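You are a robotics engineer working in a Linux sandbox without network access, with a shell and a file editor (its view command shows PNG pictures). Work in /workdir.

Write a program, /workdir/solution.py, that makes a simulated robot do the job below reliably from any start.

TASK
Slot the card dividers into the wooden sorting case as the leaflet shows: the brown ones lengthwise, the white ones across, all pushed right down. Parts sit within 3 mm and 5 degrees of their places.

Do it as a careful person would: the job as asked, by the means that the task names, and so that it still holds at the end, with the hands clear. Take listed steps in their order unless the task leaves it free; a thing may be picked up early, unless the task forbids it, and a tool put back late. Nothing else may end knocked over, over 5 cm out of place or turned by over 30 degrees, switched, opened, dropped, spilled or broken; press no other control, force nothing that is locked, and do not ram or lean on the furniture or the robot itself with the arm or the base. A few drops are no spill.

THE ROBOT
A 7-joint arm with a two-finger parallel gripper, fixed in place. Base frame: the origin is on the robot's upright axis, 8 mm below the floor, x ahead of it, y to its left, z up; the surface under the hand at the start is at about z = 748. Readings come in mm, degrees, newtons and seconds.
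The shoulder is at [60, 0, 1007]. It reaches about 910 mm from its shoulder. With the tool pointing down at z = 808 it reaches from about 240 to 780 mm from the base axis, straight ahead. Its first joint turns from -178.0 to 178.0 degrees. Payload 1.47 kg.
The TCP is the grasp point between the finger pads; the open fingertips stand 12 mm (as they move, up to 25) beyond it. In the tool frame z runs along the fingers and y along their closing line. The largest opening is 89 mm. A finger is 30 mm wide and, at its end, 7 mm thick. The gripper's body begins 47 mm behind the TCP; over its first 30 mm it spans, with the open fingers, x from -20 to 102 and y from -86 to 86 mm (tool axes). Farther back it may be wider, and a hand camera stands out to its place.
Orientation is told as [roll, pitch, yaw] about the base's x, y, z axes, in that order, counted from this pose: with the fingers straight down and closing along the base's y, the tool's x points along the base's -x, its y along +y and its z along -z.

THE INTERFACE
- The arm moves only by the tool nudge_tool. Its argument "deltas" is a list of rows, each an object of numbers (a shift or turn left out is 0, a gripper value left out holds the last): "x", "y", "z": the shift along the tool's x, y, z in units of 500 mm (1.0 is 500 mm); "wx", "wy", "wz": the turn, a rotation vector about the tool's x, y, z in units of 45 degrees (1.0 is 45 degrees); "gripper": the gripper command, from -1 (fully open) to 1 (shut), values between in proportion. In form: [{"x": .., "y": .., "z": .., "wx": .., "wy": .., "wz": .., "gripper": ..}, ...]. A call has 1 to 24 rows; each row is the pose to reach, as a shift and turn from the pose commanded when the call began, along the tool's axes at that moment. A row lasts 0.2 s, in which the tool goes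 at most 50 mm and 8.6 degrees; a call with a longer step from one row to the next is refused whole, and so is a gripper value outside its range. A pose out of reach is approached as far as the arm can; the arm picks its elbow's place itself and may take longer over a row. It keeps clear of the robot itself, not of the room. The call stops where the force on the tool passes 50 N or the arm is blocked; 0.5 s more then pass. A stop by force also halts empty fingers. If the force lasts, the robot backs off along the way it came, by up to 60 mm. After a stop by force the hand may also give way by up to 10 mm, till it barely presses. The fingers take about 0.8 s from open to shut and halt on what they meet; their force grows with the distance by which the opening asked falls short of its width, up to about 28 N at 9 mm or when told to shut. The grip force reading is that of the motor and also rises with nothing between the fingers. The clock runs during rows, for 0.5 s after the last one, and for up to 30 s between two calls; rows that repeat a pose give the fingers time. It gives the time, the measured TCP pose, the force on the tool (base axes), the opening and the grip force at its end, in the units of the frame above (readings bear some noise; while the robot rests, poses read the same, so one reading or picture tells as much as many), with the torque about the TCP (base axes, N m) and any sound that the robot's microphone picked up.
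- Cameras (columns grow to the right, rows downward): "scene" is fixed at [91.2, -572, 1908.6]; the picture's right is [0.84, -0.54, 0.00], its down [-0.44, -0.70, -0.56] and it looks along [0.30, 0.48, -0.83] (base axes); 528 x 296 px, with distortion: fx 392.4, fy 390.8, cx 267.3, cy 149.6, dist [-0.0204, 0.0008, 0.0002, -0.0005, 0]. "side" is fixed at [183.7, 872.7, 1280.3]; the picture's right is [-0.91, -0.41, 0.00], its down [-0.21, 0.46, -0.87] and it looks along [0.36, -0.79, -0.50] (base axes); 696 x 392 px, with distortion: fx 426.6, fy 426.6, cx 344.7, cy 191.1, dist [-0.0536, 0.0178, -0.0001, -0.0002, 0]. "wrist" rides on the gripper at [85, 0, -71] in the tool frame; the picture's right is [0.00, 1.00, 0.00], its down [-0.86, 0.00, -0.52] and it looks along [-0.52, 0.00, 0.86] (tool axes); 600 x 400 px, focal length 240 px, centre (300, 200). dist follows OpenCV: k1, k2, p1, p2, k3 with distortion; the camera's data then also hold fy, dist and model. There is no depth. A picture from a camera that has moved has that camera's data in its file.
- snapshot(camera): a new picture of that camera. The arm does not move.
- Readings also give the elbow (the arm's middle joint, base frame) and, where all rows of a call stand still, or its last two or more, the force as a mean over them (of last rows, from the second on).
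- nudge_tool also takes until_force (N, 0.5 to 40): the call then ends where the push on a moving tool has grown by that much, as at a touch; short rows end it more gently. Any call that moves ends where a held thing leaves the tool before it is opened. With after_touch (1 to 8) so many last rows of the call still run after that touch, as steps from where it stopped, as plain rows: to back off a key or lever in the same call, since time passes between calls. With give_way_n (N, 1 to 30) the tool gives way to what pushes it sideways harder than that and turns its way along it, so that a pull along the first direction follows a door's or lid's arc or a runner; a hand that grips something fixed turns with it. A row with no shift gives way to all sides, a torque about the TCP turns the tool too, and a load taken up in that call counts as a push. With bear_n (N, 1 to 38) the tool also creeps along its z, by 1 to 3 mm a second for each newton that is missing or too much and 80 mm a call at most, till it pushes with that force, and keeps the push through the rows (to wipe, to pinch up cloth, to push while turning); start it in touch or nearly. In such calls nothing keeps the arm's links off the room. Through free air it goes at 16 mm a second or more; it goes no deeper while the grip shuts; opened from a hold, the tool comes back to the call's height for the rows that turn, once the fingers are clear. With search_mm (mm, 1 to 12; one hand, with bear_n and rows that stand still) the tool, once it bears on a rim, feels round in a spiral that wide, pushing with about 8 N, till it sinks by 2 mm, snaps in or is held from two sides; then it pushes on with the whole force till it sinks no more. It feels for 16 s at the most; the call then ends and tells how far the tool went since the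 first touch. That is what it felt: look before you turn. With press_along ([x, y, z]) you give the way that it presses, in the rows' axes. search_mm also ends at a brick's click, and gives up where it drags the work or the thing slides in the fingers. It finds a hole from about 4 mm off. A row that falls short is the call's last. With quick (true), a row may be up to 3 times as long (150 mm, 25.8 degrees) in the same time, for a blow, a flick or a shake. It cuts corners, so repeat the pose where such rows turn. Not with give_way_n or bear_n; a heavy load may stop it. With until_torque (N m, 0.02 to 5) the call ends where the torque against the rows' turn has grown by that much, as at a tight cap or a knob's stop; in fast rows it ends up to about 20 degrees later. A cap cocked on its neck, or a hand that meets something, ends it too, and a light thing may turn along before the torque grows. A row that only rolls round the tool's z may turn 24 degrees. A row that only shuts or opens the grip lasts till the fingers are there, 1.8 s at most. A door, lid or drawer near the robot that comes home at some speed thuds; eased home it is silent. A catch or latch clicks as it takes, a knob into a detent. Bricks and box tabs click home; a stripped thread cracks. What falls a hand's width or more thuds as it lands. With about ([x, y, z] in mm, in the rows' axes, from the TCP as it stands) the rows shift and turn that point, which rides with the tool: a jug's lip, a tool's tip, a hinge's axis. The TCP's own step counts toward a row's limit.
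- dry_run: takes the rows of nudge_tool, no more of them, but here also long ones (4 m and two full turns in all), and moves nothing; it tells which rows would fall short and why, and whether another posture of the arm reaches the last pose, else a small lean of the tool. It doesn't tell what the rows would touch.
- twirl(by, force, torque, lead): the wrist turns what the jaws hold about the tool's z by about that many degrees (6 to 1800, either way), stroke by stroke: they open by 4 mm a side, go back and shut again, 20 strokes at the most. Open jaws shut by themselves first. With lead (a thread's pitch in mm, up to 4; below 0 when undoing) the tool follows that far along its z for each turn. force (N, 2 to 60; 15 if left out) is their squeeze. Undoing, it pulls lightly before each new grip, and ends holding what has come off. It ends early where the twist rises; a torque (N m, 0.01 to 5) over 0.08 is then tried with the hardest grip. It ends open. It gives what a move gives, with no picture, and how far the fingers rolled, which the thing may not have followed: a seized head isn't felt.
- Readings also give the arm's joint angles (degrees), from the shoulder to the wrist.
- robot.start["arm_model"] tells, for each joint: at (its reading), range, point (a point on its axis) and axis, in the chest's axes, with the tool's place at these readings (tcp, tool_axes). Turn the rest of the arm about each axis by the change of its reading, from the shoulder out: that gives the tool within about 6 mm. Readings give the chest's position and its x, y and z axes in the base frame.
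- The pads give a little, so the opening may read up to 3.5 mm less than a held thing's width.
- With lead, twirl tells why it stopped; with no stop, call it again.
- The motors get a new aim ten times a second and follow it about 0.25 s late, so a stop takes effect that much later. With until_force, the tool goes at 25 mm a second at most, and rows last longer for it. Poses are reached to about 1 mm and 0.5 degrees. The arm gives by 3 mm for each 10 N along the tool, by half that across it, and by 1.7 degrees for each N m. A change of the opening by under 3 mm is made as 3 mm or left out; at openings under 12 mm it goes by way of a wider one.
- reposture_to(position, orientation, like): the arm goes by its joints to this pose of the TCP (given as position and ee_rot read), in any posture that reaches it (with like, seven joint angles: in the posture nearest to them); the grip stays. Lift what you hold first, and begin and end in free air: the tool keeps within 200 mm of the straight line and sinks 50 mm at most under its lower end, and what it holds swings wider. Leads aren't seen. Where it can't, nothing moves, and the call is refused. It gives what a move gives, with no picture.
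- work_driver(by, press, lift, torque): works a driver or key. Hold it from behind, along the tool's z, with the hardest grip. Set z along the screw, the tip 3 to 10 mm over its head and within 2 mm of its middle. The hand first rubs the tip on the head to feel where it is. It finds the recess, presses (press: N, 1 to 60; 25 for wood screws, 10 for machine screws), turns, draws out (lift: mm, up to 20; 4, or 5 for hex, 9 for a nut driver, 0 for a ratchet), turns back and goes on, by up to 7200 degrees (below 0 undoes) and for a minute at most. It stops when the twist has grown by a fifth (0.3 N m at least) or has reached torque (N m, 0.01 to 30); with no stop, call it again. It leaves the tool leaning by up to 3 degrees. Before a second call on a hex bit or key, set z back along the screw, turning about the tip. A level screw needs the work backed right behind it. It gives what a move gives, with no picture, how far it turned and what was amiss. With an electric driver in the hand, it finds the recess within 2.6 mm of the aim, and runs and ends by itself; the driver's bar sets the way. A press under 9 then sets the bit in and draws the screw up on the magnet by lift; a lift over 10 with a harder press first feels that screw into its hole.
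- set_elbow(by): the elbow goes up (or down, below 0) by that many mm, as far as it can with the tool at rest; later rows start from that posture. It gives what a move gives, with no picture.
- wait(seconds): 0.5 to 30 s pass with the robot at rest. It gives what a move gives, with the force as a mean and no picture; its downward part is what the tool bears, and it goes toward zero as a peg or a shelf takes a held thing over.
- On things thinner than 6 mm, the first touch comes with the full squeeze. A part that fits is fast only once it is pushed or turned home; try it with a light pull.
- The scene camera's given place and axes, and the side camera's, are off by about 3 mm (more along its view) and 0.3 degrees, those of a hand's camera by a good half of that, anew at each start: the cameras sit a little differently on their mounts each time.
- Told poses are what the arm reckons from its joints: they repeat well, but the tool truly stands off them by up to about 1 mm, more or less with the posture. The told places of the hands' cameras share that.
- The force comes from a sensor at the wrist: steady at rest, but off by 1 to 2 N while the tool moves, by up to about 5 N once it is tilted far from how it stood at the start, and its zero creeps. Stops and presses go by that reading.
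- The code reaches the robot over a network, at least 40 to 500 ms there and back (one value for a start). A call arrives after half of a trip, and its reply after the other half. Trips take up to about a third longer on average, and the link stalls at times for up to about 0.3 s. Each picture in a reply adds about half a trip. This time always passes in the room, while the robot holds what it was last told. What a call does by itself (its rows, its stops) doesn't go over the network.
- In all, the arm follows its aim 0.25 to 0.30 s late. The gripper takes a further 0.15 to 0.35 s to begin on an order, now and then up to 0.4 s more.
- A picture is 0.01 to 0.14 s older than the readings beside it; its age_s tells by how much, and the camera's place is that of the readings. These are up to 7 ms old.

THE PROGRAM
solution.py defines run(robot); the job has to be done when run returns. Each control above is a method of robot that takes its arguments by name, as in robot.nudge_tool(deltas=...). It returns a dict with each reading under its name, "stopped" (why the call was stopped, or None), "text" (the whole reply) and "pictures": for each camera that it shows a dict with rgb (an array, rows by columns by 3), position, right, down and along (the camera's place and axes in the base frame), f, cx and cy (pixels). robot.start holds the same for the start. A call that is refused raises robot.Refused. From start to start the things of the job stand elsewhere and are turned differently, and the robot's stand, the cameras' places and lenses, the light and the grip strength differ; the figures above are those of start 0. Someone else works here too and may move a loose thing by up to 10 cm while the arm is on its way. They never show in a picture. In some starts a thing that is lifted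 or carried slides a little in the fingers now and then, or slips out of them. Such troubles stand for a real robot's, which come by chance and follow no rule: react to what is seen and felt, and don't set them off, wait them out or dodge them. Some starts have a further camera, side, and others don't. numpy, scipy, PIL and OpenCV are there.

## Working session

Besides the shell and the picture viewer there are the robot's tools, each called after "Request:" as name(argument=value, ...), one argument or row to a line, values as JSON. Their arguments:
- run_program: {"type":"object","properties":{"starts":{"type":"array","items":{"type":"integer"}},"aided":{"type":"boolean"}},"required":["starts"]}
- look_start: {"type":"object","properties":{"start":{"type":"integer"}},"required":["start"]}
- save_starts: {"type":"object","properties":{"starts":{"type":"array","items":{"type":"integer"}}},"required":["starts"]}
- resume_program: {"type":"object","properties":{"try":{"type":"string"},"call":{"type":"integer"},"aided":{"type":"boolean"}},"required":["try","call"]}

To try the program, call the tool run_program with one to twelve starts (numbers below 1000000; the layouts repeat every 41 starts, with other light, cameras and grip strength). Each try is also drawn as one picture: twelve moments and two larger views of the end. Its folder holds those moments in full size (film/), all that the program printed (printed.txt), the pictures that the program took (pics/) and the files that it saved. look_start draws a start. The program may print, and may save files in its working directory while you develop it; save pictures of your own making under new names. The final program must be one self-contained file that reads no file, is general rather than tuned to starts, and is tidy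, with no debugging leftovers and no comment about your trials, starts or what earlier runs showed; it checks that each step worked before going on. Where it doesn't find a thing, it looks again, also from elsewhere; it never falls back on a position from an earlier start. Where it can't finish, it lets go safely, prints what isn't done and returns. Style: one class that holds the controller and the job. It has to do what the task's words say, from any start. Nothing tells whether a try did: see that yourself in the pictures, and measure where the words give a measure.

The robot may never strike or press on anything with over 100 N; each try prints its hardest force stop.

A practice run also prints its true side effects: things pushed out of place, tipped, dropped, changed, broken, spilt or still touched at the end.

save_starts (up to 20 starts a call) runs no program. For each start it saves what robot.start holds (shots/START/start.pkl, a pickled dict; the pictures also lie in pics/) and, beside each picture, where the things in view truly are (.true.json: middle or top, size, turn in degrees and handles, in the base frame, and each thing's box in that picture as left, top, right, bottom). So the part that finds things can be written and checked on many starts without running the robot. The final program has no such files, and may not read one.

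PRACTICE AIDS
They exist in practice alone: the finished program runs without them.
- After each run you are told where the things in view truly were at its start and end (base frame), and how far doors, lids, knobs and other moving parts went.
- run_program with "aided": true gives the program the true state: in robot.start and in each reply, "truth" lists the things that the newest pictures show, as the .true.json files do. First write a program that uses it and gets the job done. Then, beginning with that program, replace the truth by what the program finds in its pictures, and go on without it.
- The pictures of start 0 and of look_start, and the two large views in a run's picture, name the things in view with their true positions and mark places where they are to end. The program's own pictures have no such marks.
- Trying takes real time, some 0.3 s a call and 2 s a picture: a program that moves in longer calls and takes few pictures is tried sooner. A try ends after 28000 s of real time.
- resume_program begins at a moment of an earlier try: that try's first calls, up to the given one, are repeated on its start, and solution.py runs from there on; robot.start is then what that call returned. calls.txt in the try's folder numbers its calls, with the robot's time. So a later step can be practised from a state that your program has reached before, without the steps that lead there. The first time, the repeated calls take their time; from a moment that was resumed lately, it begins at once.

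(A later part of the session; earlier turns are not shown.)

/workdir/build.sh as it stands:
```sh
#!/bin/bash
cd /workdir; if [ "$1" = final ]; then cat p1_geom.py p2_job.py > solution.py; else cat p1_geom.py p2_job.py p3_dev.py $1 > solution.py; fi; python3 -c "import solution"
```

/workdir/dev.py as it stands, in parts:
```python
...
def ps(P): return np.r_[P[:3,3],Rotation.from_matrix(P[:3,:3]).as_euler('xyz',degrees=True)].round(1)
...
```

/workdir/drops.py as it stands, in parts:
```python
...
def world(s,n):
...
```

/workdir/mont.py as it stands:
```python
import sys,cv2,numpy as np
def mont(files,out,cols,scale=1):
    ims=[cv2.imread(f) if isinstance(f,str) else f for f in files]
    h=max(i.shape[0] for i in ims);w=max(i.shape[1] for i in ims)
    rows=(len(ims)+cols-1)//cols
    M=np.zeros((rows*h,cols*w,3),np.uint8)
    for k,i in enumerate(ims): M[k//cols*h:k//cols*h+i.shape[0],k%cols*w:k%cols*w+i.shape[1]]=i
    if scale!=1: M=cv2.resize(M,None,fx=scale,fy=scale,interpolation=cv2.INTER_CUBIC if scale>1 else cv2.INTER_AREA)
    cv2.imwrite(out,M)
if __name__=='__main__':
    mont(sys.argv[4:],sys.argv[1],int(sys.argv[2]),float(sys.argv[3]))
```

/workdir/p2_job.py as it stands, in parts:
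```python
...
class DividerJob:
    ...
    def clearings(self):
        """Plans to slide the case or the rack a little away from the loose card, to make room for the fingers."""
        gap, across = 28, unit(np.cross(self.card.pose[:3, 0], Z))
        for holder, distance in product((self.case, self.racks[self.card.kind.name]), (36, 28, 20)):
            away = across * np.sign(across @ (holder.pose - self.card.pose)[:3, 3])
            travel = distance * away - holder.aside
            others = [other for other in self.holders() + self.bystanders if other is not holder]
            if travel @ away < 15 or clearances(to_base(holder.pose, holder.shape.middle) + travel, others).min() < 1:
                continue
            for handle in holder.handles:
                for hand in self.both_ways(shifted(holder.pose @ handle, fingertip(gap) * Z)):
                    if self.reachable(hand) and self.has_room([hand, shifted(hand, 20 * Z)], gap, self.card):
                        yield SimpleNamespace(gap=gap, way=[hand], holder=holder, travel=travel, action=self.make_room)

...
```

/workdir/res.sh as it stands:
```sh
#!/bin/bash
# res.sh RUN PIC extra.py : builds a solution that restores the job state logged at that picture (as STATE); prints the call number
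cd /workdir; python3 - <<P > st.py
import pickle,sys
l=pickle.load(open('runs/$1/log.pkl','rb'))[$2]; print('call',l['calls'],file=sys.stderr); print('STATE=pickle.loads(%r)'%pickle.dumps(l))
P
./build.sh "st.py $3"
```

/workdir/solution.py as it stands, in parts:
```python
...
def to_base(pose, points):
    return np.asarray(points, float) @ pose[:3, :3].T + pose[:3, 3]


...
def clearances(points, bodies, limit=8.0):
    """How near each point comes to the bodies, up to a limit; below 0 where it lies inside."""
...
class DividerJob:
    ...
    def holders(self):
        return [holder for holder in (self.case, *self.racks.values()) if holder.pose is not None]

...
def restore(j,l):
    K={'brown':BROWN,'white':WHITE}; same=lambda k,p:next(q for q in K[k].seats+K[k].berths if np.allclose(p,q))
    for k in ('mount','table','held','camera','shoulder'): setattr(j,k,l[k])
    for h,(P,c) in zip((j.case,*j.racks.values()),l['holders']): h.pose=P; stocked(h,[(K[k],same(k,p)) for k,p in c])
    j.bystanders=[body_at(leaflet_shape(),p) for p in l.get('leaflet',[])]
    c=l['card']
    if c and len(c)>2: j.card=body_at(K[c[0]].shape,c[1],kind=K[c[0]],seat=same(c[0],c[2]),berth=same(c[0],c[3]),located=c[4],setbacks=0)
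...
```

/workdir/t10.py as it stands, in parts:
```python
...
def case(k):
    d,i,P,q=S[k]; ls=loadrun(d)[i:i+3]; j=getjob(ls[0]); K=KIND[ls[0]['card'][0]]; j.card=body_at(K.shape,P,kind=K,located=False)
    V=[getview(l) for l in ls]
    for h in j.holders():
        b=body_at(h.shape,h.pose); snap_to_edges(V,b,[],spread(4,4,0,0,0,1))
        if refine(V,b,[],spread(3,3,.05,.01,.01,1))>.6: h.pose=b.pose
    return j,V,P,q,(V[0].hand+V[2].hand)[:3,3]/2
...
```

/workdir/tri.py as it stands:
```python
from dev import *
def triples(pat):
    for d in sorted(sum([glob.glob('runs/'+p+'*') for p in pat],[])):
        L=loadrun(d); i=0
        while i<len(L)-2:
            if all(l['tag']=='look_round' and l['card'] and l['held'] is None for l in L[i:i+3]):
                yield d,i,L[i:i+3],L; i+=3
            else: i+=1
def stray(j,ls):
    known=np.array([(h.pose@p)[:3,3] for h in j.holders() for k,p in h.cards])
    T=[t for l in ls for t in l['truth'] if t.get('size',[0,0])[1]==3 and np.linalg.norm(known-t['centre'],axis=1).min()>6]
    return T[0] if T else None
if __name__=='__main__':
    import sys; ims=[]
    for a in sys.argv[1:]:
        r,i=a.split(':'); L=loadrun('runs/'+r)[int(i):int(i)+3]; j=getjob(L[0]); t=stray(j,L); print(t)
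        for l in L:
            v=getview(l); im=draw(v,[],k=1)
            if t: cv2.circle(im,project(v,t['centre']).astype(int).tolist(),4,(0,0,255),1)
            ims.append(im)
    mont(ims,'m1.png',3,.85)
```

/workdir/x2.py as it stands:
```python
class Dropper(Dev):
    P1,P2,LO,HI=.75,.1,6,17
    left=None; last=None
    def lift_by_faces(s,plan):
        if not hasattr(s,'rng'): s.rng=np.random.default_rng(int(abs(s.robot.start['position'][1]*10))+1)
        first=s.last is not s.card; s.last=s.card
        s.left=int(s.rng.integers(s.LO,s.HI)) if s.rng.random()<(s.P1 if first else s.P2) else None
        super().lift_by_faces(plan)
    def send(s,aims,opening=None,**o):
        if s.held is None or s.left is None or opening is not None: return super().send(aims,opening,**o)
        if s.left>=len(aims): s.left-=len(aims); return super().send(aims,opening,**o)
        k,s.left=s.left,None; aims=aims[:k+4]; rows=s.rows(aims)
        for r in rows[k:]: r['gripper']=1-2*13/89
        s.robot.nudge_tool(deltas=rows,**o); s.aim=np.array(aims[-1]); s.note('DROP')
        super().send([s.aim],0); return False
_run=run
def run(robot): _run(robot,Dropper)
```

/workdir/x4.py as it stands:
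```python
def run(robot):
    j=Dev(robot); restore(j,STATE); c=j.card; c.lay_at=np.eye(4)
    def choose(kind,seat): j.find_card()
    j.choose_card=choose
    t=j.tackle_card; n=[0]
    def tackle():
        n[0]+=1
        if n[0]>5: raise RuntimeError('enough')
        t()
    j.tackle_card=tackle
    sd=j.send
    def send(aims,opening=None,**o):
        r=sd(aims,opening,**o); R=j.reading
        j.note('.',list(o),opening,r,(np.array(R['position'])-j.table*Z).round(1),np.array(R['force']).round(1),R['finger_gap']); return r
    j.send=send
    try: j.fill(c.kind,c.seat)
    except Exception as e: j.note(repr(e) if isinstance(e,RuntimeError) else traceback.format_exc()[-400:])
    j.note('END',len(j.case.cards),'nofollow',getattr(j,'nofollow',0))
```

```bash
cd /workdir && cat dev.py | head -50; python3 - <<'P'
from dev import *
import solution as S, pickle
L=pickle.load(open('runs/021_start26/log.pkl','rb'))
l=L[6]
from drops import world
j=world(0,0)[0]
S.restore(j,l)
print([ (h.name,S.ps(h.pose)) for h in j.holders()])
for h in j.holders()[1:]: print(S.clearances(S.to_base(j.case.pose,j.case.shape.middle),[h],200.).min())
P
grep -A7 "edges" runs/021_start26/dev.txt | cut -d' ' -f2,4- | sed 's/  */ /g' | cut -c1-130; grep CARD runs/021_start26/dev.txt
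```

```text
import os; os.environ['OMP_NUM_THREADS']=os.environ['OPENBLAS_NUM_THREADS']='1'
import pickle,glob,json,cv2,numpy as np,time
exec(open('p1_geom.py').read()+open('p2_job.py').read()+open('p3_dev.py').read())
from mont import mont
def loadpic(p):
    w={k:(np.array(v) if isinstance(v,list) else v) for k,v in json.load(open(p[:-3]+'json')).items()}; w['rgb']=cv2.imread(p)[...,::-1]; return w
def loadrun(d):
    L=pickle.load(open(d+'/log.pkl','rb')); P=[f for f in sorted(glob.glob(d+'/pics/*.png'),key=lambda f:int(os.path.basename(f).split('_')[0])) if '/000_' not in f]
    for l in L: l['f']=P[l['n']-1]
    return L
KIND={'brown':BROWN,'white':WHITE}
def getview(l):
    v=make_view(loadpic(l['f'])); v.hand=l['hand']; v.pose=v.told@l['mount']; v.free[372:]=0
    for o,sp in finger_pieces(l['gap']): blank_out(v,to_base(v.hand,[(x,y,z) for x in sp for y,z in o]))
    return v
_S=None
def getjob(l):
    global _S
    _S=_S or pickle.load(open('shots/0/start.pkl','rb'))
    j=DividerJob(SimpleNamespace(start=_S)); j.note=print
    restore(j,l); j.aim=l['aim']
    return j
def draw(v,bodies,scene=None,k=2,gamma=.7):
    im=cv2.resize((255*(v.rgb[...,::-1]/255)**gamma).astype('u1'),None,fx=k,fy=k,interpolation=cv2.INTER_CUBIC)
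    for b in bodies:
        p,h=visible_edges(v,b,scene or bodies)
        if not len(p): continue
        for a,c in zip(project(v,p-h*.5),project(v,p+h*.5)):
            cv2.line(im,tuple(np.rint(((a+.5)*k-.5)*16).astype(int).tolist()),tuple(np.rint(((c+.5)*k-.5)*16).astype(int).tolist()),(0,255,0),1,cv2.LINE_AA,4)
    return im
def ps(P): return np.r_[P[:3,3],Rotation.from_matrix(P[:3,:3]).as_euler('xyz',degrees=True)].round(1)
np.set_printoptions(suppress=True,linewidth=200,precision=2)
[('case', array([390.3, 461.4, 738.1,  -0. ,   0. , 131.4])), ('brown rack', array([129.4, 679.3, 737.8,   0. ,  -0. ,  45.5])), ('white rack', array([538.5, 213.1, 737.7,  -0. ,   0. ,  41.1]))]
100.49735500284199
18.060291802953756
c33 plan lift_by_edges 68.0 hand [ 90. -30.2 -0. 90. 0. 0. ] 
c34 . [] 68.0 True [177.7 510.3 135.3] [ 0.4 0.3 -0.1] 67.5
c35 . [] 68.0 True [177.7 510.2 135.3] [0.4 0.2 0.1] 67.5
c36 . ['until_force'] None True [178.3 510.8 31.4] [0.5 0.3 0.2] 67.5
c37 . ['until_force'] None True [177.5 511.3 19.6] [ 0. -1.1 3.2] 68.1
c38 . [] None True [178.4 510.5 20.2] [-0.2 0.2 1.6] 68.1
c39 . [] 61.0 True [179. 510.8 21.4] [1.4 0.4 2.7] 61.5
c40 . [] None True [178.5 510.3 135.4] [0.3 0.5 0.1] 60.9
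--
c73 plan lift_by_edges 68.0 hand [110. -30.2 0. 90. 0. 0. ] 
c74 . [] 68.0 True [159.7 496.6 134.9] [0.4 0.1 0.2] 68.1
c75 . [] 68.0 True [159.6 496.6 134.9] [0.8 0.3 0.3] 68.1
c76 . ['until_force'] None True [160.8 497. 32.1] [0.7 0.1 0.2] 68.1
c77 . ['until_force'] None True [160.2 497. 19.3] [ 0.3 -0.6 2.8] 68.1
c78 . [] None True [160.5 495.7 19.3] [0.9 0.2 1.3] 68.1
c79 . [] 61.0 True [160. 496.7 20.7] [-0.7 0.9 3.3] 62.1
c80 . [] None True [160.2 495.5 134.9] [0.6 0.2 0.2] 62.1
382 c10 p2 CARD brown 0.74 [230. 583.   7.  98.  -1.  49.] err [0. 0. 1.] 6s
426 c31 p5 CARD brown 0.73 [ 244.  572.    2.  -91.    0. -137.] err [-1.  1.  1.] 5s
482 c59 p8 CARD brown 0.74 [ 241.  571.    2.  -89.    0. -137.] err [-1.  1.  1.] 5s
562 c98 p11 CARD brown 0.79 [ 311.  552.   64.  -90.   -6. -139.] err [0. 0. 1.] 5s
```

```bash
cd /workdir && python3 - <<'P'
s=open('p2_job.py').read()
s=s.replace("""        for holder, distance in product((self.case, self.racks[self.card.kind.name]), (36, 28, 20)):
""","""        racks = sorted(self.racks.values(), key=lambda rack: np.linalg.norm((rack.pose - self.card.pose)[:3, 3]))
        for holder, distance in product([self.case] + racks, (36, 28, 20)):
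""").replace("Plans to slide the case or the rack a little","Plans to slide the case or a rack a little")
open('p2_job.py','w').write(s)
P
./res.sh 014_start26 51 x4.py
```

```text
call 327
```

Request:
resume_program(
  try="014_start26",
  call=327,
  aided=true,
)

```text
start 26: the program ran to its end; ended at 644 s after 30 calls; force stops 0; side effects: none; picture: runs/022_start26/film.png
truly, at the start (base frame, mm): wooden sorting case middle [385.0, 466.0, 763.0], turned -50.0 degrees; long divider middle [114.0, 698.0, 777.0], turned 45.0 degrees; long divider middle [142.0, 670.0, 777.0], turned 45.0 degrees; long divider middle [171.0, 642.0, 777.0], turned 45.0 degrees; long divider middle [199.0, 614.0, 777.0], turned 45.0 degrees; short divider middle [477.0, 284.0, 777.0], turned 41.0 degrees; short divider middle [502.0, 255.0, 777.0], turned 41.0 degrees; short divider middle [527.0, 226.0, 777.0], turned 41.0 degrees; short divider middle [552.0, 198.0, 777.0], turned 41.0 degrees; short divider middle [576.0, 169.0, 777.0], turned 41.0 degrees; short divider middle [601.0, 140.0, 777.0], turned 41.0 degrees; long divider rack middle [157.0, 656.0, 752.0], turned -45.0 degrees
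truly, at the end (base frame, mm): wooden sorting case middle [391.0, 461.0, 763.0], turned -49.0 degrees; long divider middle [114.0, 698.0, 777.0], turned 45.0 degrees; long divider middle [143.0, 670.0, 777.0], turned 45.0 degrees; long divider middle [375.0, 448.0, 775.0], turned 131.0 degrees; long divider middle [346.0, 421.0, 775.0], turned 131.0 degrees; short divider middle [477.0, 284.0, 777.0], turned 41.0 degrees; short divider middle [502.0, 255.0, 777.0], turned 41.0 degrees; short divider middle [527.0, 226.0, 777.0], turned 41.0 degrees; short divider middle [552.0, 198.0, 777.0], turned 41.0 degrees; short divider middle [576.0, 169.0, 777.0], turned 41.0 degrees; short divider middle [601.0, 140.0, 777.0], turned 41.0 degrees; divider leaflet middle [620.0, 667.0, 870.0], turned -50.0 degrees; short divider rack middle [539.0, 212.0, 752.0], turned -49.0 degrees; long divider rack middle [157.0, 656.0, 752.0], turned -45.0 degrees
```

```bash
cd /workdir && python3 rep.py 022; ./res.sh 014_start28 72 x4.py
```

```text
022_start26 low 0.81 b 0.78 [26 -35 0] | faces 14.0 [-130 0 33.7 0 0 0] | END 2 nofollow 0call 403
```

Request:
resume_program(
  try="014_start28",
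  call=403,
  aided=true,
)

```text
start 28: the program ran to its end; ended at 827 s after 67 calls; force stops 0; side effects: none; picture: runs/023_start28/film.png
truly, at the start (base frame, mm): wooden sorting case middle [499.0, 161.0, 772.0], turned -80.0 degrees; long divider middle [416.0, 496.0, 786.0], turned 24.0 degrees; long divider middle [432.0, 460.0, 786.0], turned 24.0 degrees; long divider middle [448.0, 423.0, 786.0], turned 24.0 degrees; long divider middle [465.0, 387.0, 786.0], turned 24.0 degrees; short divider middle [523.0, -64.0, 786.0], turned 26.0 degrees; short divider middle [539.0, -98.0, 786.0], turned 26.0 degrees; short divider middle [556.0, -132.0, 786.0], turned 26.0 degrees; short divider middle [573.0, -166.0, 786.0], turned 26.0 degrees; short divider middle [590.0, -200.0, 786.0], turned 26.0 degrees; short divider middle [606.0, -234.0, 786.0], turned 26.0 degrees; long divider rack middle [440.0, 442.0, 761.0], turned -66.0 degrees
truly, at the end (base frame, mm): wooden sorting case middle [500.0, 161.0, 772.0], turned -80.0 degrees; long divider middle [559.0, 172.0, 784.0], turned 100.0 degrees; long divider middle [519.0, 165.0, 784.0], turned 100.0 degrees; long divider middle [480.0, 158.0, 784.0], turned 100.0 degrees; long divider middle [441.0, 151.0, 784.0], turned 100.0 degrees; short divider middle [517.0, 63.0, 784.0], turned 10.0 degrees; short divider middle [510.0, 102.0, 784.0], turned 10.0 degrees; short divider middle [503.0, 142.0, 784.0], turned 10.0 degrees; short divider middle [497.0, 181.0, 784.0], turned 10.0 degrees; short divider middle [590.0, -200.0, 786.0], turned 26.0 degrees; short divider middle [606.0, -234.0, 786.0], turned 26.0 degrees; long divider rack middle [441.0, 438.0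, 761.0], turned -66.0 degrees; divider leaflet middle [826.0, 155.0, 880.0], turned -88.0 degrees; short divider rack middle [565.0, -149.0, 761.0], turned -64.0 degrees
```

```bash
cd /workdir && python3 rep.py 023; sed -i 's/P1,P2,LO,HI=.75,.1,6,17/P1,P2,LO,HI=.8,.0,5,14/' x2.py; ./build.sh x2.py
```

```text
023_start28 low 0.82 w 0.82 [69 -90 0] | w 0.83 [69 90 0] | push 0 [111.5 23.3 -0.1 180 -89.8 90] [-36 0 0] | w 0.84 [70 90 0] | faces 19 [-90 -30.7 30.5 0 0 0] | held [89.6 0 -41.9 0 0.1 0] true [91.1 0.2 -38] 3 | END 8 nofollow 0
```

Request:
run_program(
  starts=[29,30,31,32],
  aided=true,
)

```text
start 29: the program ran to its end; ended at 1363 s after 852 calls; force stops 0; side effects: none; picture: runs/024_start29/film.png
truly, at the start (base frame, mm): wooden sorting case middle [339.0, 425.0, 767.0], turned -44.0 degrees; long divider middle [145.0, 715.0, 781.0], turned 31.0 degrees; long divider middle [166.0, 681.0, 781.0], turned 31.0 degrees; long divider middle [186.0, 647.0, 781.0], turned 31.0 degrees; long divider middle [206.0, 612.0, 781.0], turned 31.0 degrees; short divider middle [436.0, 237.0, 781.0], turned 36.0 degrees; short divider middle [458.0, 207.0, 781.0], turned 36.0 degrees; short divider middle [481.0, 176.0, 781.0], turned 36.0 degrees; short divider middle [503.0, 145.0, 781.0], turned 36.0 degrees; short divider middle [525.0, 115.0, 781.0], turned 36.0 degrees; short divider middle [548.0, 84.0, 781.0], turned 36.0 degrees; short divider rack middle [492.0, 161.0, 756.0], turned -54.0 degrees
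truly, at the end (base frame, mm): wooden sorting case middle [337.0, 461.0, 767.0], turned -51.0 degrees; long divider middle [384.0, 499.0, 779.0], turned 129.0 degrees; long divider middle [353.0, 474.0, 779.0], turned 129.0 degrees; long divider middle [322.0, 449.0, 779.0], turned 129.0 degrees; long divider middle [291.0, 423.0, 779.0], turned 129.0 degrees; short divider middle [400.0, 384.0, 779.0], turned 39.0 degrees; short divider middle [375.0, 414.0, 779.0], turned 39.0 degrees; short divider middle [350.0, 446.0, 779.0], turned 39.0 degrees; short divider middle [457.0, 172.0, 773.0], turned 28.0 degrees; short divider middle [480.0, 149.0, 781.0], turned 28.0 degrees; short divider middle [494.0, 114.0, 781.0], turned 28.0 degrees; short divider rack middle [450.0, 198.0, 756.0], turned -62.0 degrees; divider leaflet middle [675.0, 524.0, 874.0], turned -57.0 degrees
Not done: 0 brown and 3 white dividers are not in the case, as a white divider fell and is nowhere to be seen.

start 30: the program ran to its end; ended at 1231 s after 709 calls; force stops 0; side effects: none; picture: runs/024_start30/film.png
truly, at the start (base frame, mm): wooden sorting case middle [328.0, 460.0, 772.0], turned 146.0 degrees; long divider middle [64.0, 684.0, 786.0], turned 63.0 degrees; long divider middle [100.0, 666.0, 786.0], turned 63.0 degrees; long divider middle [135.0, 648.0, 786.0], turned 63.0 degrees; long divider middle [171.0, 629.0, 786.0], turned 63.0 degrees; short divider middle [500.0, 314.0, 786.0], turned 54.0 degrees; short divider middle [531.0, 292.0, 786.0], turned 54.0 degrees; short divider middle [562.0, 269.0, 786.0], turned 54.0 degrees; short divider middle [592.0, 247.0, 786.0], turned 54.0 degrees; short divider middle [623.0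, 225.0, 786.0], turned 54.0 degrees; short divider middle [654.0, 203.0, 786.0], turned 54.0 degrees; long divider rack middle [117.0, 657.0, 761.0], turned -27.0 degrees
truly, at the end (base frame, mm): wooden sorting case middle [330.0, 463.0, 772.0], turned 144.0 degrees; long divider middle [365.0, 512.0, 784.0], turned 144.0 degrees; long divider middle [342.0, 479.0, 784.0], turned 144.0 degrees; long divider middle [318.0, 447.0, 784.0], turned 144.0 degrees; long divider middle [295.0, 415.0, 784.0], turned 144.0 degrees; short divider middle [411.0, 404.0, 784.0], turned 54.0 degrees; short divider middle [379.0, 427.0, 784.0], turned 54.0 degrees; short divider middle [346.0, 451.0, 784.0], turned 54.0 degrees; short divider middle [314.0, 474.0, 784.0], turned 54.0 degrees; short divider middle [281.0, 498.0, 784.0], turned 54.0 degrees; short divider middle [249.0, 522.0, 784.0], turned 54.0 degrees; long divider rack middle [117.0, 657.0, 761.0], turned -27.0 degrees

start 31: the program ran to its end; ended at 1521 s after 806 calls; force stops 0; side effects: st long0 on the floor; st short0 on the floor; st short1 on the floor; st short2 on the floor; picture: runs/024_start31/film.png
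truly, at the start (base frame, mm): wooden sorting case middle [518.0, 346.0, 771.0], turned -54.0 degrees; long divider middle [297.0, 646.0, 785.0], turned 43.0 degrees; long divider middle [324.0, 617.0, 785.0], turned 43.0 degrees; long divider middle [352.0, 588.0, 785.0], turned 43.0 degrees; long divider middle [379.0, 559.0, 785.0], turned 43.0 degrees; short divider middle [657.0, 194.0, 785.0], turned 31.0 degrees; short divider middle [676.0, 161.0, 785.0], turned 31.0 degrees; short divider middle [696.0, 129.0, 785.0], turned 31.0 degrees; short divider middle [716.0, 96.0, 785.0], turned 31.0 degrees; short divider middle [735.0, 64.0, 785.0], turned 31.0 degrees; short divider middle [755.0, 31.0, 785.0], turned 31.0 degrees; short divider rack middle [706.0, 112.0, 760.0], turned -59.0 degrees
truly, at the end (base frame, mm): 
Not done: 0 brown and 3 white dividers are not in the case, as the case is nowhere to be seen.

start 32: the program ran to its end; ended at 440 s after 203 calls; force stops 0; side effects: none; picture: runs/024_start32/film.png
truly, at the start (base frame, mm): wooden sorting case middle [287.0, 538.0, 766.0], turned -128.0 degrees; long divider middle [26.0, 732.0, 780.0], turned 61.0 degrees; long divider middle [61.0, 713.0, 780.0], turned 61.0 degrees; long divider middle [95.0, 694.0, 780.0], turned 61.0 degrees; long divider middle [130.0, 674.0, 780.0], turned 61.0 degrees; short divider middle [507.0, 442.0, 780.0], turned 56.0 degrees; short divider middle [539.0, 421.0, 780.0], turned 56.0 degrees; short divider middle [571.0, 400.0, 780.0], turned 56.0 degrees; short divider middle [602.0, 378.0, 780.0], turned 56.0 degrees; short divider middle [634.0, 357.0, 780.0], turned 56.0 degrees; short divider middle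 [665.0, 336.0, 780.0], turned 56.0 degrees; long divider rack middle [78.0, 703.0, 755.0], turned -29.0 degrees
truly, at the end (base frame, mm): wooden sorting case middle [314.0, 513.0, 766.0], turned -127.0 degrees; long divider middle [-4.0, 755.0, 780.0], turned 60.0 degrees; long divider middle [31.0, 735.0, 780.0], turned 60.0 degrees; long divider middle [254.0, 559.0, 776.0], turned 53.0 degrees; long divider middle [267.0, 550.0, 778.0], turned -127.0 degrees; short divider middle [507.0, 442.0, 780.0], turned 56.0 degrees; short divider middle [539.0, 421.0, 780.0], turned 56.0 degrees; short divider middle [571.0, 400.0, 780.0], turned 56.0 degrees; short divider middle [602.0, 378.0, 780.0], turned 56.0 degrees; short divider middle [634.0, 357.0, 780.0], turned 56.0 degrees; short divider middle [665.0, 336.0, 780.0], turned 56.0 degrees; long divider rack middle [48.0, 726.0, 755.0], turned -30.0 degrees
Not done: 3 brown and 6 white dividers are not in the case, as a brown divider lies where the fingers can't get at it.
```

```bash
cd /workdir && python3 rep.py 024
```

```text
024_start29 low 0.74 c37 p6 DROP | b 0.77 [17 -120 0] err [2 2 3] | turn_over 31 [0 -40.8 14.9 0 0 0] | search case 3 0.44 [0.1 0.4 0 0 0 0] 1.1s | b 0.77 [52 -89 0] err [-1 3 -1] | faces 25 [130 -27.9 22.4 0 0 0] 
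 c119 p15 DROP | b 0.78 [38 -20 0] err [2 1 -3] 
 c165 p21 DROP | b 0.76 [23 90 -9] err [-2 -3 1] | faces 25 [-90 27.9 22.4 0 0 0] | touch 24.3 | b 0.81 [61 -1 7] err [0 1 -3] | touch 24.1 
 c275 p34 DROP | w 0.82 [38 1 0] 
 c322 p40 DROP | w 0.89 [36 -51 5] | faces 14.0 [100.4 -12 44 0 25 0] | held [-72.3 0 -83.5 0 -24.9 -0.1] true [-69 -0.4 -85.2] 0 
 c391 p49 DROP | w 0.78 [50 42 0] | push 0 [111.6 18.7 9 -0.4 -41.7 -90] [-36 0 0] | search white rack 3 0.67 [-21.1 2.1 0.3 -0.1 0 -3] 1.6s | w 0.8 [51 -36 0] | faces 14.0 [90 0 33.7 0 0 0] | search white rack 3 0.67 [-20 8 0.3 -0.1 0 -4.4] 1.6s | w 0.82 [50 -41 0] | faces 14.0 [90.4 0 31.4 0 25 0] | search white rack 3 0.61 [-18.7 10.4 0.2 0 0 -4.8] 1.7s | w 0.74 [49 -42 1] | faces 14.0 [90.4 10.6 30 0 25 0] | search white rack 3 0.57 [-16.8 13.2 0 -0.1 0 -5.6] 1.7s | w 0.73 [48 -39 0] | faces 14.0 [85.1 0 33.1 0 12 0] | search white rack 3 0.56 [-15.4 18.2 0 -0.1 0 -6.8] 1.7s | w 0.83 [47 40 0] | faces 14.0 [80.4 0 31.4 0 25 0] | search white rack 3 0.56 [-14.8 20 0 -0.1 0 -7.2] 1.5s | w 0.83 [47 -41 0] | faces 14.0 [95.1 0 33.1 0 12 0] | search white rack 3 0.56 [-15.3 21.5 0.1 -0.1 0 -7.7] 1.6s | w 0.83 [47 41 0] | faces 14.0 [45.1 10.6 31.8 0 12 0] | search white rack 3 0.57 [-16.2 22.1 0.1 -0.1 0 -8.1] 1.8s | w 0.84 [47 41 0] | faces 14.0 [95.1 10.6 31.8 0 12 0] | search white rack 3 0.56 [-16.4 23.1 0 -0.1 0 -8.5] 1.7s | w 0.83 [47 41 0] | faces 25 [10 27.9 22.4 0 0 0] | search case 3 0.72 [18.1 -16.4 0.7 0.2 0.2 -5.7] 0.9s | search white rack 3 0.54 [-13.2 52.9 0.1 -0.1 0 -8.4] 1.7s | w 0.52 [40 6 0] err [0 -2 -3] | search white rack 3 0.47 [-12.5 56.6 0.1 -0.1 0 -8.1] 1.5s | w 0.42 [34 0 0] 
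 c746 p86 >> REACH [340.3, 458.6, 916.9] [0.1, 0.4, -83.8] | search white rack 3 0.47 [-12.9 56.3 0.3 -0.1 0 -8.1] 1.1s | w 0.38 [34 -1 0] err [-1 1 3] | search white rack 3 0.52 [-13.1 54.3 0.1 -0.1 0 -8.1] 1.6s | w 0.41 [35 0 0] | search white rack 3 0.48 [-13.9 57.6 0.2 -0.1 0 -8] 1.2s | w 0.45 [34 0 0] | search white rack 3 0.48 [-11.9 57 0.1 -0.1 0 -7.7] 1.2s | w 0.51 [34 1 0] err [1 -2 3] | search white rack 3 0.52 [-13 54.7 0.2 0 0 -8] 1.6s | w 0.47 [35 0 0] err [1 -3 2] | search white rack 3 0.51 [-13.5 56.6 0 -0.1 0 -7.9] 1.5s | w 0.45 [35 1 0] err [0 -3 2] | search white rack 3 0.51 [-11.8 53.2 0.3 -0.1 0 -8.1] 1.1s | w 0.49 [36 0 0] err [0 -3 1] 
 c813 p106 >> REACH [413.3, 444.3, 943.9] [0.0, 0.1, -65.9] 
 c816 p107 >> REACH [411.2, 445.3, 944.0] [-0.1, 0.1, -67.4] 
 c819 p108 >> REACH [403.4, 448.2, 944.7] [0.2, 0.5, -79.5] | search white rack 3 0.62 [-10.4 59.4 0.2 -0.1 0 -7.1] 1.3s | w 0.45 [34 0 0] err [1 -1 3] | search white rack 3 0.52 [-12 53.7 0 -0.1 0 -8] 1.6s | w 0.51 [49 -8 0] err [-1 1 -12] | search white rack 3 0.52 [-13 54.6 0.2 0 0 -8.1] 1.6s | w 0.38 [35 0 0] | search white rack 3 0.47 [-12.8 54.4 0.2 -0.1 0 -8.2] 1.2s | w 0.45 [35 0 0] | END 7 leaflet 1 nofollow 0
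024_start30 low 0.75 c38 p6 DROP | b 0.81 [41 -99 12] | faces 31 [30 40.8 14.9 0 0 0] | held [-29.8 0 -37.1 0 1.7 0] true [-32.3 0.7 -37.8] 4 | touch 23.1 | b 0.83 [59 0 10] 
 c119 p16 DROP | b 0.76 [54 -88 -10] | faces 25 [70 27.9 22.4 0 0 0] 
 c172 p22 DROP | b 0.77 [56 -85 -12] | b 0.76 [56 85 12] 11s | faces 43 [100 35.1 5.8 0 0 0] 
 c232 p31 DROP | b 0.72 [40 1 0] 
 c283 p37 DROP | w 0.8 [39 1 0] 
 c329 p43 DROP | w 0.45 [68 88 0] err [-9 -39 19] | w 0.82 [30 16 0] | faces 14.0 [-10 -12 46.3 0 0 0] 
 c360 p49 >> row 4: the held thing left the too [455.1, 374.4, 882.8] [3.8, -0.1, -124.9] | w 0.52 [66 99 0] err [0 -33 -27] | w 0.5 [66 98 0] err [0 -33 -27] | w 0.47 [64 -96 0] err [-1 30 -28] | w 0.82 [31 1 0] | w 0.77 [31 1 0] | faces 14.0 [0 0 47.7 0 0 0] 
 c444 p67 DROP | w 0.85 [70 90 0] | faces 19 [90 -30.7 30.5 0 0 0] 
 c491 p73 DROP | w 0.82 [70 90 0] | push 0 [-111.5 22.7 0.1 -0.1 89.7 90] [21 0 0] | w 0.83 [70 90 0] | faces 19 [95.1 -30.7 29.9 0 12 0] 
 c591 p85 DROP | w 0.81 [16 -117 0] | turn_over 14.0 [85.1 11.4 39.8 0 12 0] | w 0.79 [28 151 0] | turn_over 19 [-50 30.7 30.5 0 0 0] | w 0.79 [17 -121 0] | turn_over 14.0 [-10 -11.4 40.3 0 0 0] | w 0.85 [52 90 0] | faces 25 [0 -27.9 22.4 0 0 0] | END 10 leaflet 1 nofollow 0
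024_start31 low 0.41 c40 p6 DROP | b 0.78 [2 -89 0] | make_room 28 [-86.6 -57.5 202 81.9 -84 7.9] | b 0.77 [2 91 0] | push 0 [-152 22.7 -0.3 179.9 89.2 -90] [21 0 0] | b 0.77 [2 -91 0] | push 0 [152 -22.7 -0.4 179.9 89 90] [-21 0 0] | b 0.76 [2 90 0] | push 0 [-152 22.7 -0.2 179.9 89.5 -90] [21 0 0] | b 0.76 [2 91 0] | push 0 [-152.1 22.7 -0.3 179.8 89.2 -90] [21 0 0] | b 0.74 [2 91 0] | edges 68.0 [40 30.2 0 90 0 180] 
 c170 p24 >> row 1: the held thing left the too [482.6, 561.9, 765.7] [-1.0, 0.1, -140.1] | search case 3 0.49 [0.1 0.3 0 0 0 0] 1.0s | b 0.79 [52 90 0] | faces 25 [0 27.9 22.4 0 0 0] 
 c202 p27 >> row 17: the held thing left the to [481.7, 314.5, 919.0] [-8.1, 0.3, -68.3] | b 0.86 [8 -90 0] | edges 68.0 [0 -30.2 0 90 0 0] | search case 3 0.49 [-0.2 -0.1 0.1 0 0 -0.1] 1.1s | b 0.82 [52 -90 0] | faces 25 [0 27.9 22.4 0 0 0] 
 c278 p36 DROP | b 0.74 [6 94 1] | make_room 28 [-72 28.4 -56.7 94.4 -16.7 179.7] | b 0.75 [6 -94 -1] | edges 68.0 [0 -30.2 0 90 0 0] | b 0.8 [63 -90 -6] | faces 25 [0 27.9 22.4 0 0 0] 
 c375 p48 DROP | b 0.8 [39 0 0] 
 c422 p54 DROP | b 0.66 [45 -42 -5] | b 0.69 [45 42 5] 10s 
 c446 p60 >> REACH [359.7, 612.8, 930.4] [-9.3, 1.2, -83.4] 
 c477 p63 DROP | w 0.49 [77 84 6] err [-4 -37 -38] | w 0.85 [37 6 -4] | faces 14.0 [100.4 0 39.4 0 25 0] | held [-75.7 0 -74.1 0 -23.5 0] true [-72.8 -0.2 -78.7] 0 
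 c537 p72 DROP | w 0.84 [38 -21 0] | w 0.83 [37 21 0] | faces 16 [-70 -22.9 35.9 0 0 0] | search case 1 0.76 [7.7 0.5 0 0.1 0 0.2] 0.4s | search case 3 0.75 [8 0.6 0.3 0 0 0.2] 3.1s | held [70 0 -38.6 0.2 4.1 -0.1] true [70.5 -1.2 -38.4] 6 
 c617 p85 DROP | w 0.84 [67 0 0] 
 c663 p91 DROP | w 0.85 [48 60 15] | w 0.87 [48 60 15] | faces 14.0 [100.4 -10.6 30 0 25 0] 
 c705 p98 >> REACH [504.0, 339.0, 879.8] [0.0, 2.8, -118.6] 
 c707 p98 >> REACH [504.4, 340.6, 874.3] [-0.1, 2.4, -118.1] 
 c708 p98 >> REACH [505.0, 341.2, 861.8] [0.5, 2.2, -117.6] | touch 24.5 
 c710 p98 >> REACH [503.5, 339.8, 880.2] [0.4, 2.2, -117.6] 
 c711 p98 >> REACH [513.6, 341.5, 900.9] [0.2, 2.1, -139.7] 
 c714 p99 >> REACH [512.9, 340.0, 909.6] [0.3, 2.2, -139.8] 
 c715 p99 >> REACH [512.8, 341.2, 911.9] [0.4, 2.6, -138.3] 
 c718 p100 >> REACH [511.3, 339.8, 922.5] [0.4, 2.6, -138.2] 
 c719 p100 >> REACH [507.7, 340.1, 922.8] [0.4, 2.5, -127.2] | w 0.38 [76 -83 25] err [-8 45 -16] 
 c722 p101 >> REACH [506.5, 339.5, 933.9] [0.4, 3.1, -127.2] 
 c723 p101 >> REACH [508.0, 336.6, 934.0] [0.4, 3.1, -126.7] 
 c726 p102 >> REACH [528.5, 315.0, 930.9] [0.4, 3.1, -137.8] 
 c729 p103 >> REACH [527.6, 315.3, 939.4] [0.9, 3.7, -137.7] 
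 c730 p103 >> REACH [534.8, 302.3, 940.5] [0.4, 3.5, -153.1] | w 0.75 [38 1 0] 
 c734 p104 >> REACH [534.5, 303.0, 945.9] [0.9, 4.0, -153.5] 
 c737 p105 >> REACH [532.1, 310.7, 943.8] [0.5, 4.2, -147.0] 
 c740 p106 >> REACH [526.1, 314.0, 944.1] [0.6, 4.1, -132.0] | w 0.82 [38 0 0] 
 c743 p107 >> REACH [523.4, 319.0, 932.7] [0.6, 3.6, -129.3] 
 c745 p107 >> REACH [518.2, 327.4, 903.8] [0.5, 3.1, -124.8] 
 c746 p107 >> REACH [515.7, 332.3, 881.1] [0.3, 2.4, -122.1] | touch 43.4 | faces 14.0 [40 0 5.7 0 0 0] | search case 1 0.41 [0.2 -0.2 -0.1 0 0 0] 0.4s 
 c761 p108 >> REACH [492.9, 321.8, 944.2] [0.1, 0.4, -124.1] 
 c767 p110 >> REACH [513.3, 322.9, 915.8] [0.1, 0.4, -145.4] 
 c768 p110 >> REACH [512.2, 324.0, 918.5] [0.0, 0.4, -153.1] | search case 3 0.41 [0.1 -0.5 -0.3 0 0 0] 3.0s 
 c771 p111 >> REACH [511.1, 322.9, 928.0] [-0.2, 0.7, -153.1] | held [-40 0 -5.5 0 1.8 0.1] true [-41.5 -0.4 -5.6] 25 | search case 4 0.43 [0.2 -0.3 -0.5 0 0 0] 4.5s | held [-40 0 -5.5 0 3.9 0.1] true [-41.7 -0.6 -6.2] 25 | search case 5 0.38 [0.2 -0.3 -0.5 0 0 0] 5.7s | held [-36.6 0 -5.7 0 3.9 0.1] true [-41.1 -0.2 -5.8] 25 | search case 6 0.41 [0.3 -0.1 -0.7 0 0 -0.1] 7.0s 
 c781 p114 >> REACH [32.5, 304.3, 1073.9] [0.0, 24.7, -95.6] | held [-36.6 0 -5.7 0 2.4 0.1] true [-41.3 -0.3 -6.8] 25 | search case 7 0.4 [0.3 -0.1 -0.6 0 0 -0.1] 6.8s 
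 c784 p115 >> REACH [52.6, 269.6, 1074.2] [-0.3, 24.7, -103.0] | held [-36.6 0 -5.7 0 2.4 0.1] true [-41.4 -0.7 -6.2] 25 | search case 8 0.38 [0.3 -0.1 -0.6 0 0 -0.1] 7.4s | held [-36.6 0 -5.7 0 2.4 0.1] true [-41.7 -1 -6.2] 25 | search case 9 0.4 [0.3 -0.1 -0.7 0 0 0] 9.9s | held [-33.4 0 -5.8 0 2.4 0.1] true [-42 -0.6 -6.3] 25 | search case 10 0.38 [0.2 -0.1 -0.7 0 0 0] 11.4s | held [-33.4 0 -5.8 0 0.8 0.1] true [-41.5 -0.8 -6.2] 25 | search case 11 0.4 [0.3 0 -0.8 0 0 -0.1] 12.6s 
 c796 p119 >> REACH [58.3, 203.0, 1075.2] [-0.3, 25.0, -100.4] | held [-33.4 0 -5.8 0 0.8 0.1] true [-41.1 -0.2 -6.1] 25 | search case 12 0.39 [0.3 0 -0.8 0 0 -0.1] 12.0s 
 c799 p120 >> row 5: the arm was blocked (upper REACH [99.9, 133.9, 1082.6] [-1.8, 27.6, -120.6] | held [-33.4 0 -5.8 0 0.8 0.1] true [-47.8 -0.3 3.4] 43 | search case 13 0.38 [0.3 0 -0.8 0 0 -0.1] 12.1s 
 c802 p121 >> REACH [594.1, 78.2, 936.8] [0.0, 3.3, -145.6] 
 c803 p121 >> REACH [600.4, 79.1, 923.2] [-0.1, 3.3, -146.1] 
 c805 p121 >> REACH [597.3, 78.6, 937.7] [0.3, 3.9, -146.0] 
 c806 p121 >> REACH [595.4, 78.8, 948.2] [0.2, 3.8, -146.0] | END 7 leaflet 1 nofollow 2
024_start32 low 0.82 c37 p6 DROP | b 0.78 [17 -58 0] | b 0.8 [18 -58 0] 10s | push 0 [152 -16.4 10.2 0 58.1 -90] [-51 0 0] | b 0.82 [7 -80 0] | make_room 28 [40.6 -12.3 247.7 79.9 0.4 -0.1] | b 0.77 [2 90 0] | edges 68.0 [0 30.2 0 90 0 180] | search case 3 0.47 [-0.5 -0.2 0.1 0 0 0.1] 1.1s | b 0.83 [51 90 0] | faces 25 [0 -27.9 22.4 0 0 0] 
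 c169 p24 DROP | b 0.71 [34 -25 0] | make_room 28 [62.5 -146.5 -62.7 25.2 -3.3 6.7] | b 0.71 [34 -26 0] | END 1 leaflet 1 nofollow 0
```

```bash
cd /workdir; awk '{n=substr($2,2)+0} n>=680 && n<=712' runs/024_start31/dev.txt | cut -c1-140; cat > solution.py <<'P'
import numpy as np
def run(robot):
    s=robot.start; print(s['position'],s['ee_rot'],s['joint angles'],s['elbow'])
    if 'arm_model' in s: print(s['arm_model']['range'])
P
python3 -c "
import pickle;s=pickle.load(open('shots/0/start.pkl','rb'));print(s['arm_model'])"
```

```text
1247 c685 p97 search case 3 0.71 [-0.2  0.  -0.2  0.   0.  -0. ] 2.1s
1247 c685 p97 search white rack 3 0.7 [-0.1  0.2 -0.1 -0.   0.   0.1] 1.2s
1247 c685 p97 CARD white 0.87 [ 633.  198.   48.   60.   15. -121.] err [-1.  0.  0.] 9s
1247 c686 p97 plan lift_by_faces 14.0 hand [100.4 -10.6  30.   -0.   25.    0. ] 
1280 c698 p98 held [-77.6   0.  -70.8  -0.1 -25.   -0. ] true [-78.8  -0.4 -68.8] 0
1280 c698 p98 search case 1 0.8 [-0.3  2.3 -0.2  0.  -0.   0.1] 0.5s
1289 c701 p98 insert 0 0 9.8
1293 c705 p98   >>  REACH [504.0, 339.0, 879.8] [0.0, 2.8, -118.6]
1296 c707 p98   >>  REACH [504.4, 340.6, 874.3] [-0.1, 2.4, -118.1]
1297 c708 p98   >>  REACH [505.0, 341.2, 861.8] [0.5, 2.2, -117.6]
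1298 c708 p98 touch 24.5
1300 c710 p98   >>  REACH [503.5, 339.8, 880.2] [0.4, 2.2, -117.6]
1301 c711 p98   >>  REACH [513.6, 341.5, 900.9] [0.2, 2.1, -139.7]
{'at': [33.73, 1.35, 3.24, 106.62, -0.13, 72.04, -142.98], 'range': [[-175.0, 175.0], [-116.0, 118.0], [-175.0, 175.0], [-3.0, 181.0], [-175.0, 175.0], [-95.0, 178.0], [-175.0, 175.0]], 'point': [[60.0, 0.0, 0.0], [60.0, 0.0, 0.0], [65.8, 3.8, 292.9], [107.7, 35.4, 291.7], [387.0, 245.8, 259.7], [387.0, 245.8, 259.7], [447.8, 291.5, 162.7]], 'axis': [[0.0, 0.0, 1.0], [-0.5553, 0.8316, 0.0], [0.0196, 0.0131, 0.9997], [-0.6015, 0.7989, 0.0013], [0.7597, 0.5725, -0.3085], [-0.602, 0.7985, -0.0008], [0.0003, -0.0007, -1.0]], 'slides': [False, False, False, False, False, False, False], 'tcp': [447.8, 291.4, 12.9], 'tool_axes': [[-1.0, 0.0001, -0.0003], [0.0001, 1.0, -0.0007], [0.0003, -0.0007, -1.0]]}
```

Request:
resume_program(
  try="024_start31",
  call=705,
)

```text
start 31: the program ran to its end; ended at 1295 s after 0 calls; force stops 0; side effects: none; picture: runs/025_start31/film.png
truly, at the start (base frame, mm): wooden sorting case middle [518.0, 346.0, 771.0], turned -54.0 degrees; long divider middle [297.0, 646.0, 785.0], turned 43.0 degrees; long divider middle [324.0, 617.0, 785.0], turned 43.0 degrees; long divider middle [352.0, 588.0, 785.0], turned 43.0 degrees; long divider middle [379.0, 559.0, 785.0], turned 43.0 degrees; short divider middle [657.0, 194.0, 785.0], turned 31.0 degrees; short divider middle [676.0, 161.0, 785.0], turned 31.0 degrees; short divider middle [696.0, 129.0, 785.0], turned 31.0 degrees; short divider middle [716.0, 96.0, 785.0], turned 31.0 degrees; short divider middle [735.0, 64.0, 785.0], turned 31.0 degrees; short divider middle [755.0, 31.0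, 785.0], turned 31.0 degrees; short divider rack middle [706.0, 112.0, 760.0], turned -59.0 degrees
truly, at the end (base frame, mm): wooden sorting case middle [527.0, 334.0, 771.0], turned -55.0 degrees; long divider middle [576.0, 366.0, 783.0], turned 125.0 degrees; long divider middle [543.0, 344.0, 783.0], turned 125.0 degrees; long divider middle [511.0, 321.0, 783.0], turned 125.0 degrees; long divider middle [478.0, 298.0, 783.0], turned -55.0 degrees; short divider middle [584.0, 250.0, 783.0], turned 34.0 degrees; short divider middle [562.0, 283.0, 783.0], turned 35.0 degrees; short divider middle [538.0, 316.0, 783.0], turned 34.0 degrees; short divider middle [516.0, 349.0, 783.0], turned 35.0 degrees; short divider middle [736.0, 63.0, 785.0], turned 31.0 degrees; short divider middle [755.0, 30.0, 785.0], turned 31.0 degrees; short divider rack middle [707.0, 112.0, 760.0], turned -59.0 degrees; divider leaflet middle [789.0, 525.0, 878.0], turned -60.0 degrees; long divider rack middle [325.0, 634.0, 760.0], turned -48.0 degrees
[504.1, 338.9, 879.7] [0.0, 2.8, -118.6] [13.7, 74.2, 83.5, 52.5, 106.2, -91.8, -175.4] [322.9, 118.0, 1080.9]
[[-175.0, 175.0], [-116.0, 118.0], [-175.0, 175.0], [-3.0, 181.0], [-175.0, 175.0], [-95.0, 178.0], [-175.0, 175.0]]
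```

```bash
cd /workdir && grep -E "CARD|plan" runs/024_start31/dev.txt | sed -n 2,13p | cut -d' ' -f2- | sed 's/  */ /g' | cut -c1-100; echo; grep -E "CARD|plan|search" runs/024_start30/dev.txt | tail -19 | cut -d' ' -f2- | sed 's/  */ /g' | cut -c1-100; python3 tri.py 024_start29:52 024_start29:55
```

```text
c52 p9 CARD brown 0.78 [ 404. 498. 2. -89. 0. -138.] err [-0. 0. -0.] 5s
c55 p9 plan make_room 28 hand [-86.6 -57.5 202. 81.9 -84. 7.9] 
c74 p12 CARD brown 0.77 [404. 498. 2. 91. 0. 42.] err [ 0. -0. -1.] 5s
c75 p12 plan push 0 hand [-152. 22.7 -0.3 179.9 89.2 -90. ] [21. 0. -0.]
c94 p15 CARD brown 0.77 [ 416. 508. 2. -91. -0. -139.] err [-1. 0. -1.] 5s
c97 p15 plan push 0 hand [152. -22.7 -0.4 179.9 89. 90. ] [-21. -0. -0.]
c116 p18 CARD brown 0.76 [427. 518. 2. 90. 0. 41.] err [ 0. -0. -1.] 5s
c119 p18 plan push 0 hand [-152. 22.7 -0.2 179.9 89.5 -90. ] [21. 0. -0.]
c139 p21 CARD brown 0.76 [440. 527. 2. 91. 0. 40.] err [-0. -0. -0.] 5s
c142 p21 plan push 0 hand [-152.1 22.7 -0.3 179.8 89.2 -90. ] [21. 0. -0.]
c162 p24 CARD brown 0.74 [452. 536. 2. 91. 0. 40.] err [ 0. -1. -1.] 5s
c164 p24 plan lift_by_edges 68.0 hand [ 40. 30.2 -0. 90. 0. 180. ] 

c583 p85 plan lift_by_faces 14.0 hand [-0. 0. 5.7 -0. 0. 0. ] 
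c603 p88 search case 3 0.79 [-0.3 0.1 0.2 0. 0. 0.1] 2.5s
c603 p88 search white rack 3 0.65 [ 0.6 0. 0.1 0. 0. -0. ] 1.0s
c603 p88 CARD white 0.81 [ 475. 340. 16. -117. -0. 55.] err [ 1. 0. -0.] 4s
c605 p88 plan turn_over 14.0 hand [85.1 11.4 39.8 -0. 12. 0. ] 
c630 p91 search case 3 0.76 [ 0.4 -0.1 0.1 -0. -0. 0. ] 2.5s
c630 p91 search white rack 3 0.85 [ 0.8 0.9 -0. 0. -0. 0. ] 0.4s
c630 p91 CARD white 0.79 [ 190. 569. 28. 151. 0. -119.] err [-0. -1. 0.] 4s
c632 p91 plan turn_over 19 hand [-50. 30.7 30.5 0. 0. 0. ] 
c657 p94 search case 3 0.74 [-3.7 -0.1 -0.3 -0. -0. -0.5] 2.4s
c657 p94 search white rack 3 0.85 [-0.4 0.7 -0. 0. -0. -0.1] 0.4s
c657 p94 CARD white 0.79 [ 173. 567. 17. -121. 0. -119.] err [-1. 0. 1.] 4s
c659 p94 plan turn_over 14.0 hand [-10. -11.4 40.3 0. 0. -0. ] 
c684 p97 search case 3 0.68 [-3.1 0.1 0.2 -0. -0. -0.2] 2.3s
c684 p97 search white rack 3 0.87 [ 0.1 -0.3 -0. 0. -0. 0. ] 0.4s
c684 p97 CARD white 0.85 [ 216. 544. 52. 90. 0. -125.] err [-1. -0. -0.] 4s
c686 p97 plan lift_by_faces 25 hand [ -0. -27.9 22.4 0. 0. -0. ] 
c698 p98 search case 1 0.81 [ 3.1 -1. 0.1 -0. -0. -0.2] 0.4s
c708 p99 search case 1 0.81 [ 0. 0.3 -0. -0. -0. -0.1] 0.4s
{'name': 'short divider', 'centre': [513.0, 131.0, 792.0], 'size': [197.0, 3.0, 62.0], 'yaw': 36.0, 'tilt': 42, 'foot_top_z': [767.0, 816.0]}
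{'name': 'short divider', 'centre': [488.0, 118.0, 793.0], 'size': [197.0, 3.0, 62.0], 'yaw': 33.0, 'tilt': 36, 'foot_top_z': [767.0, 819.0]}
```

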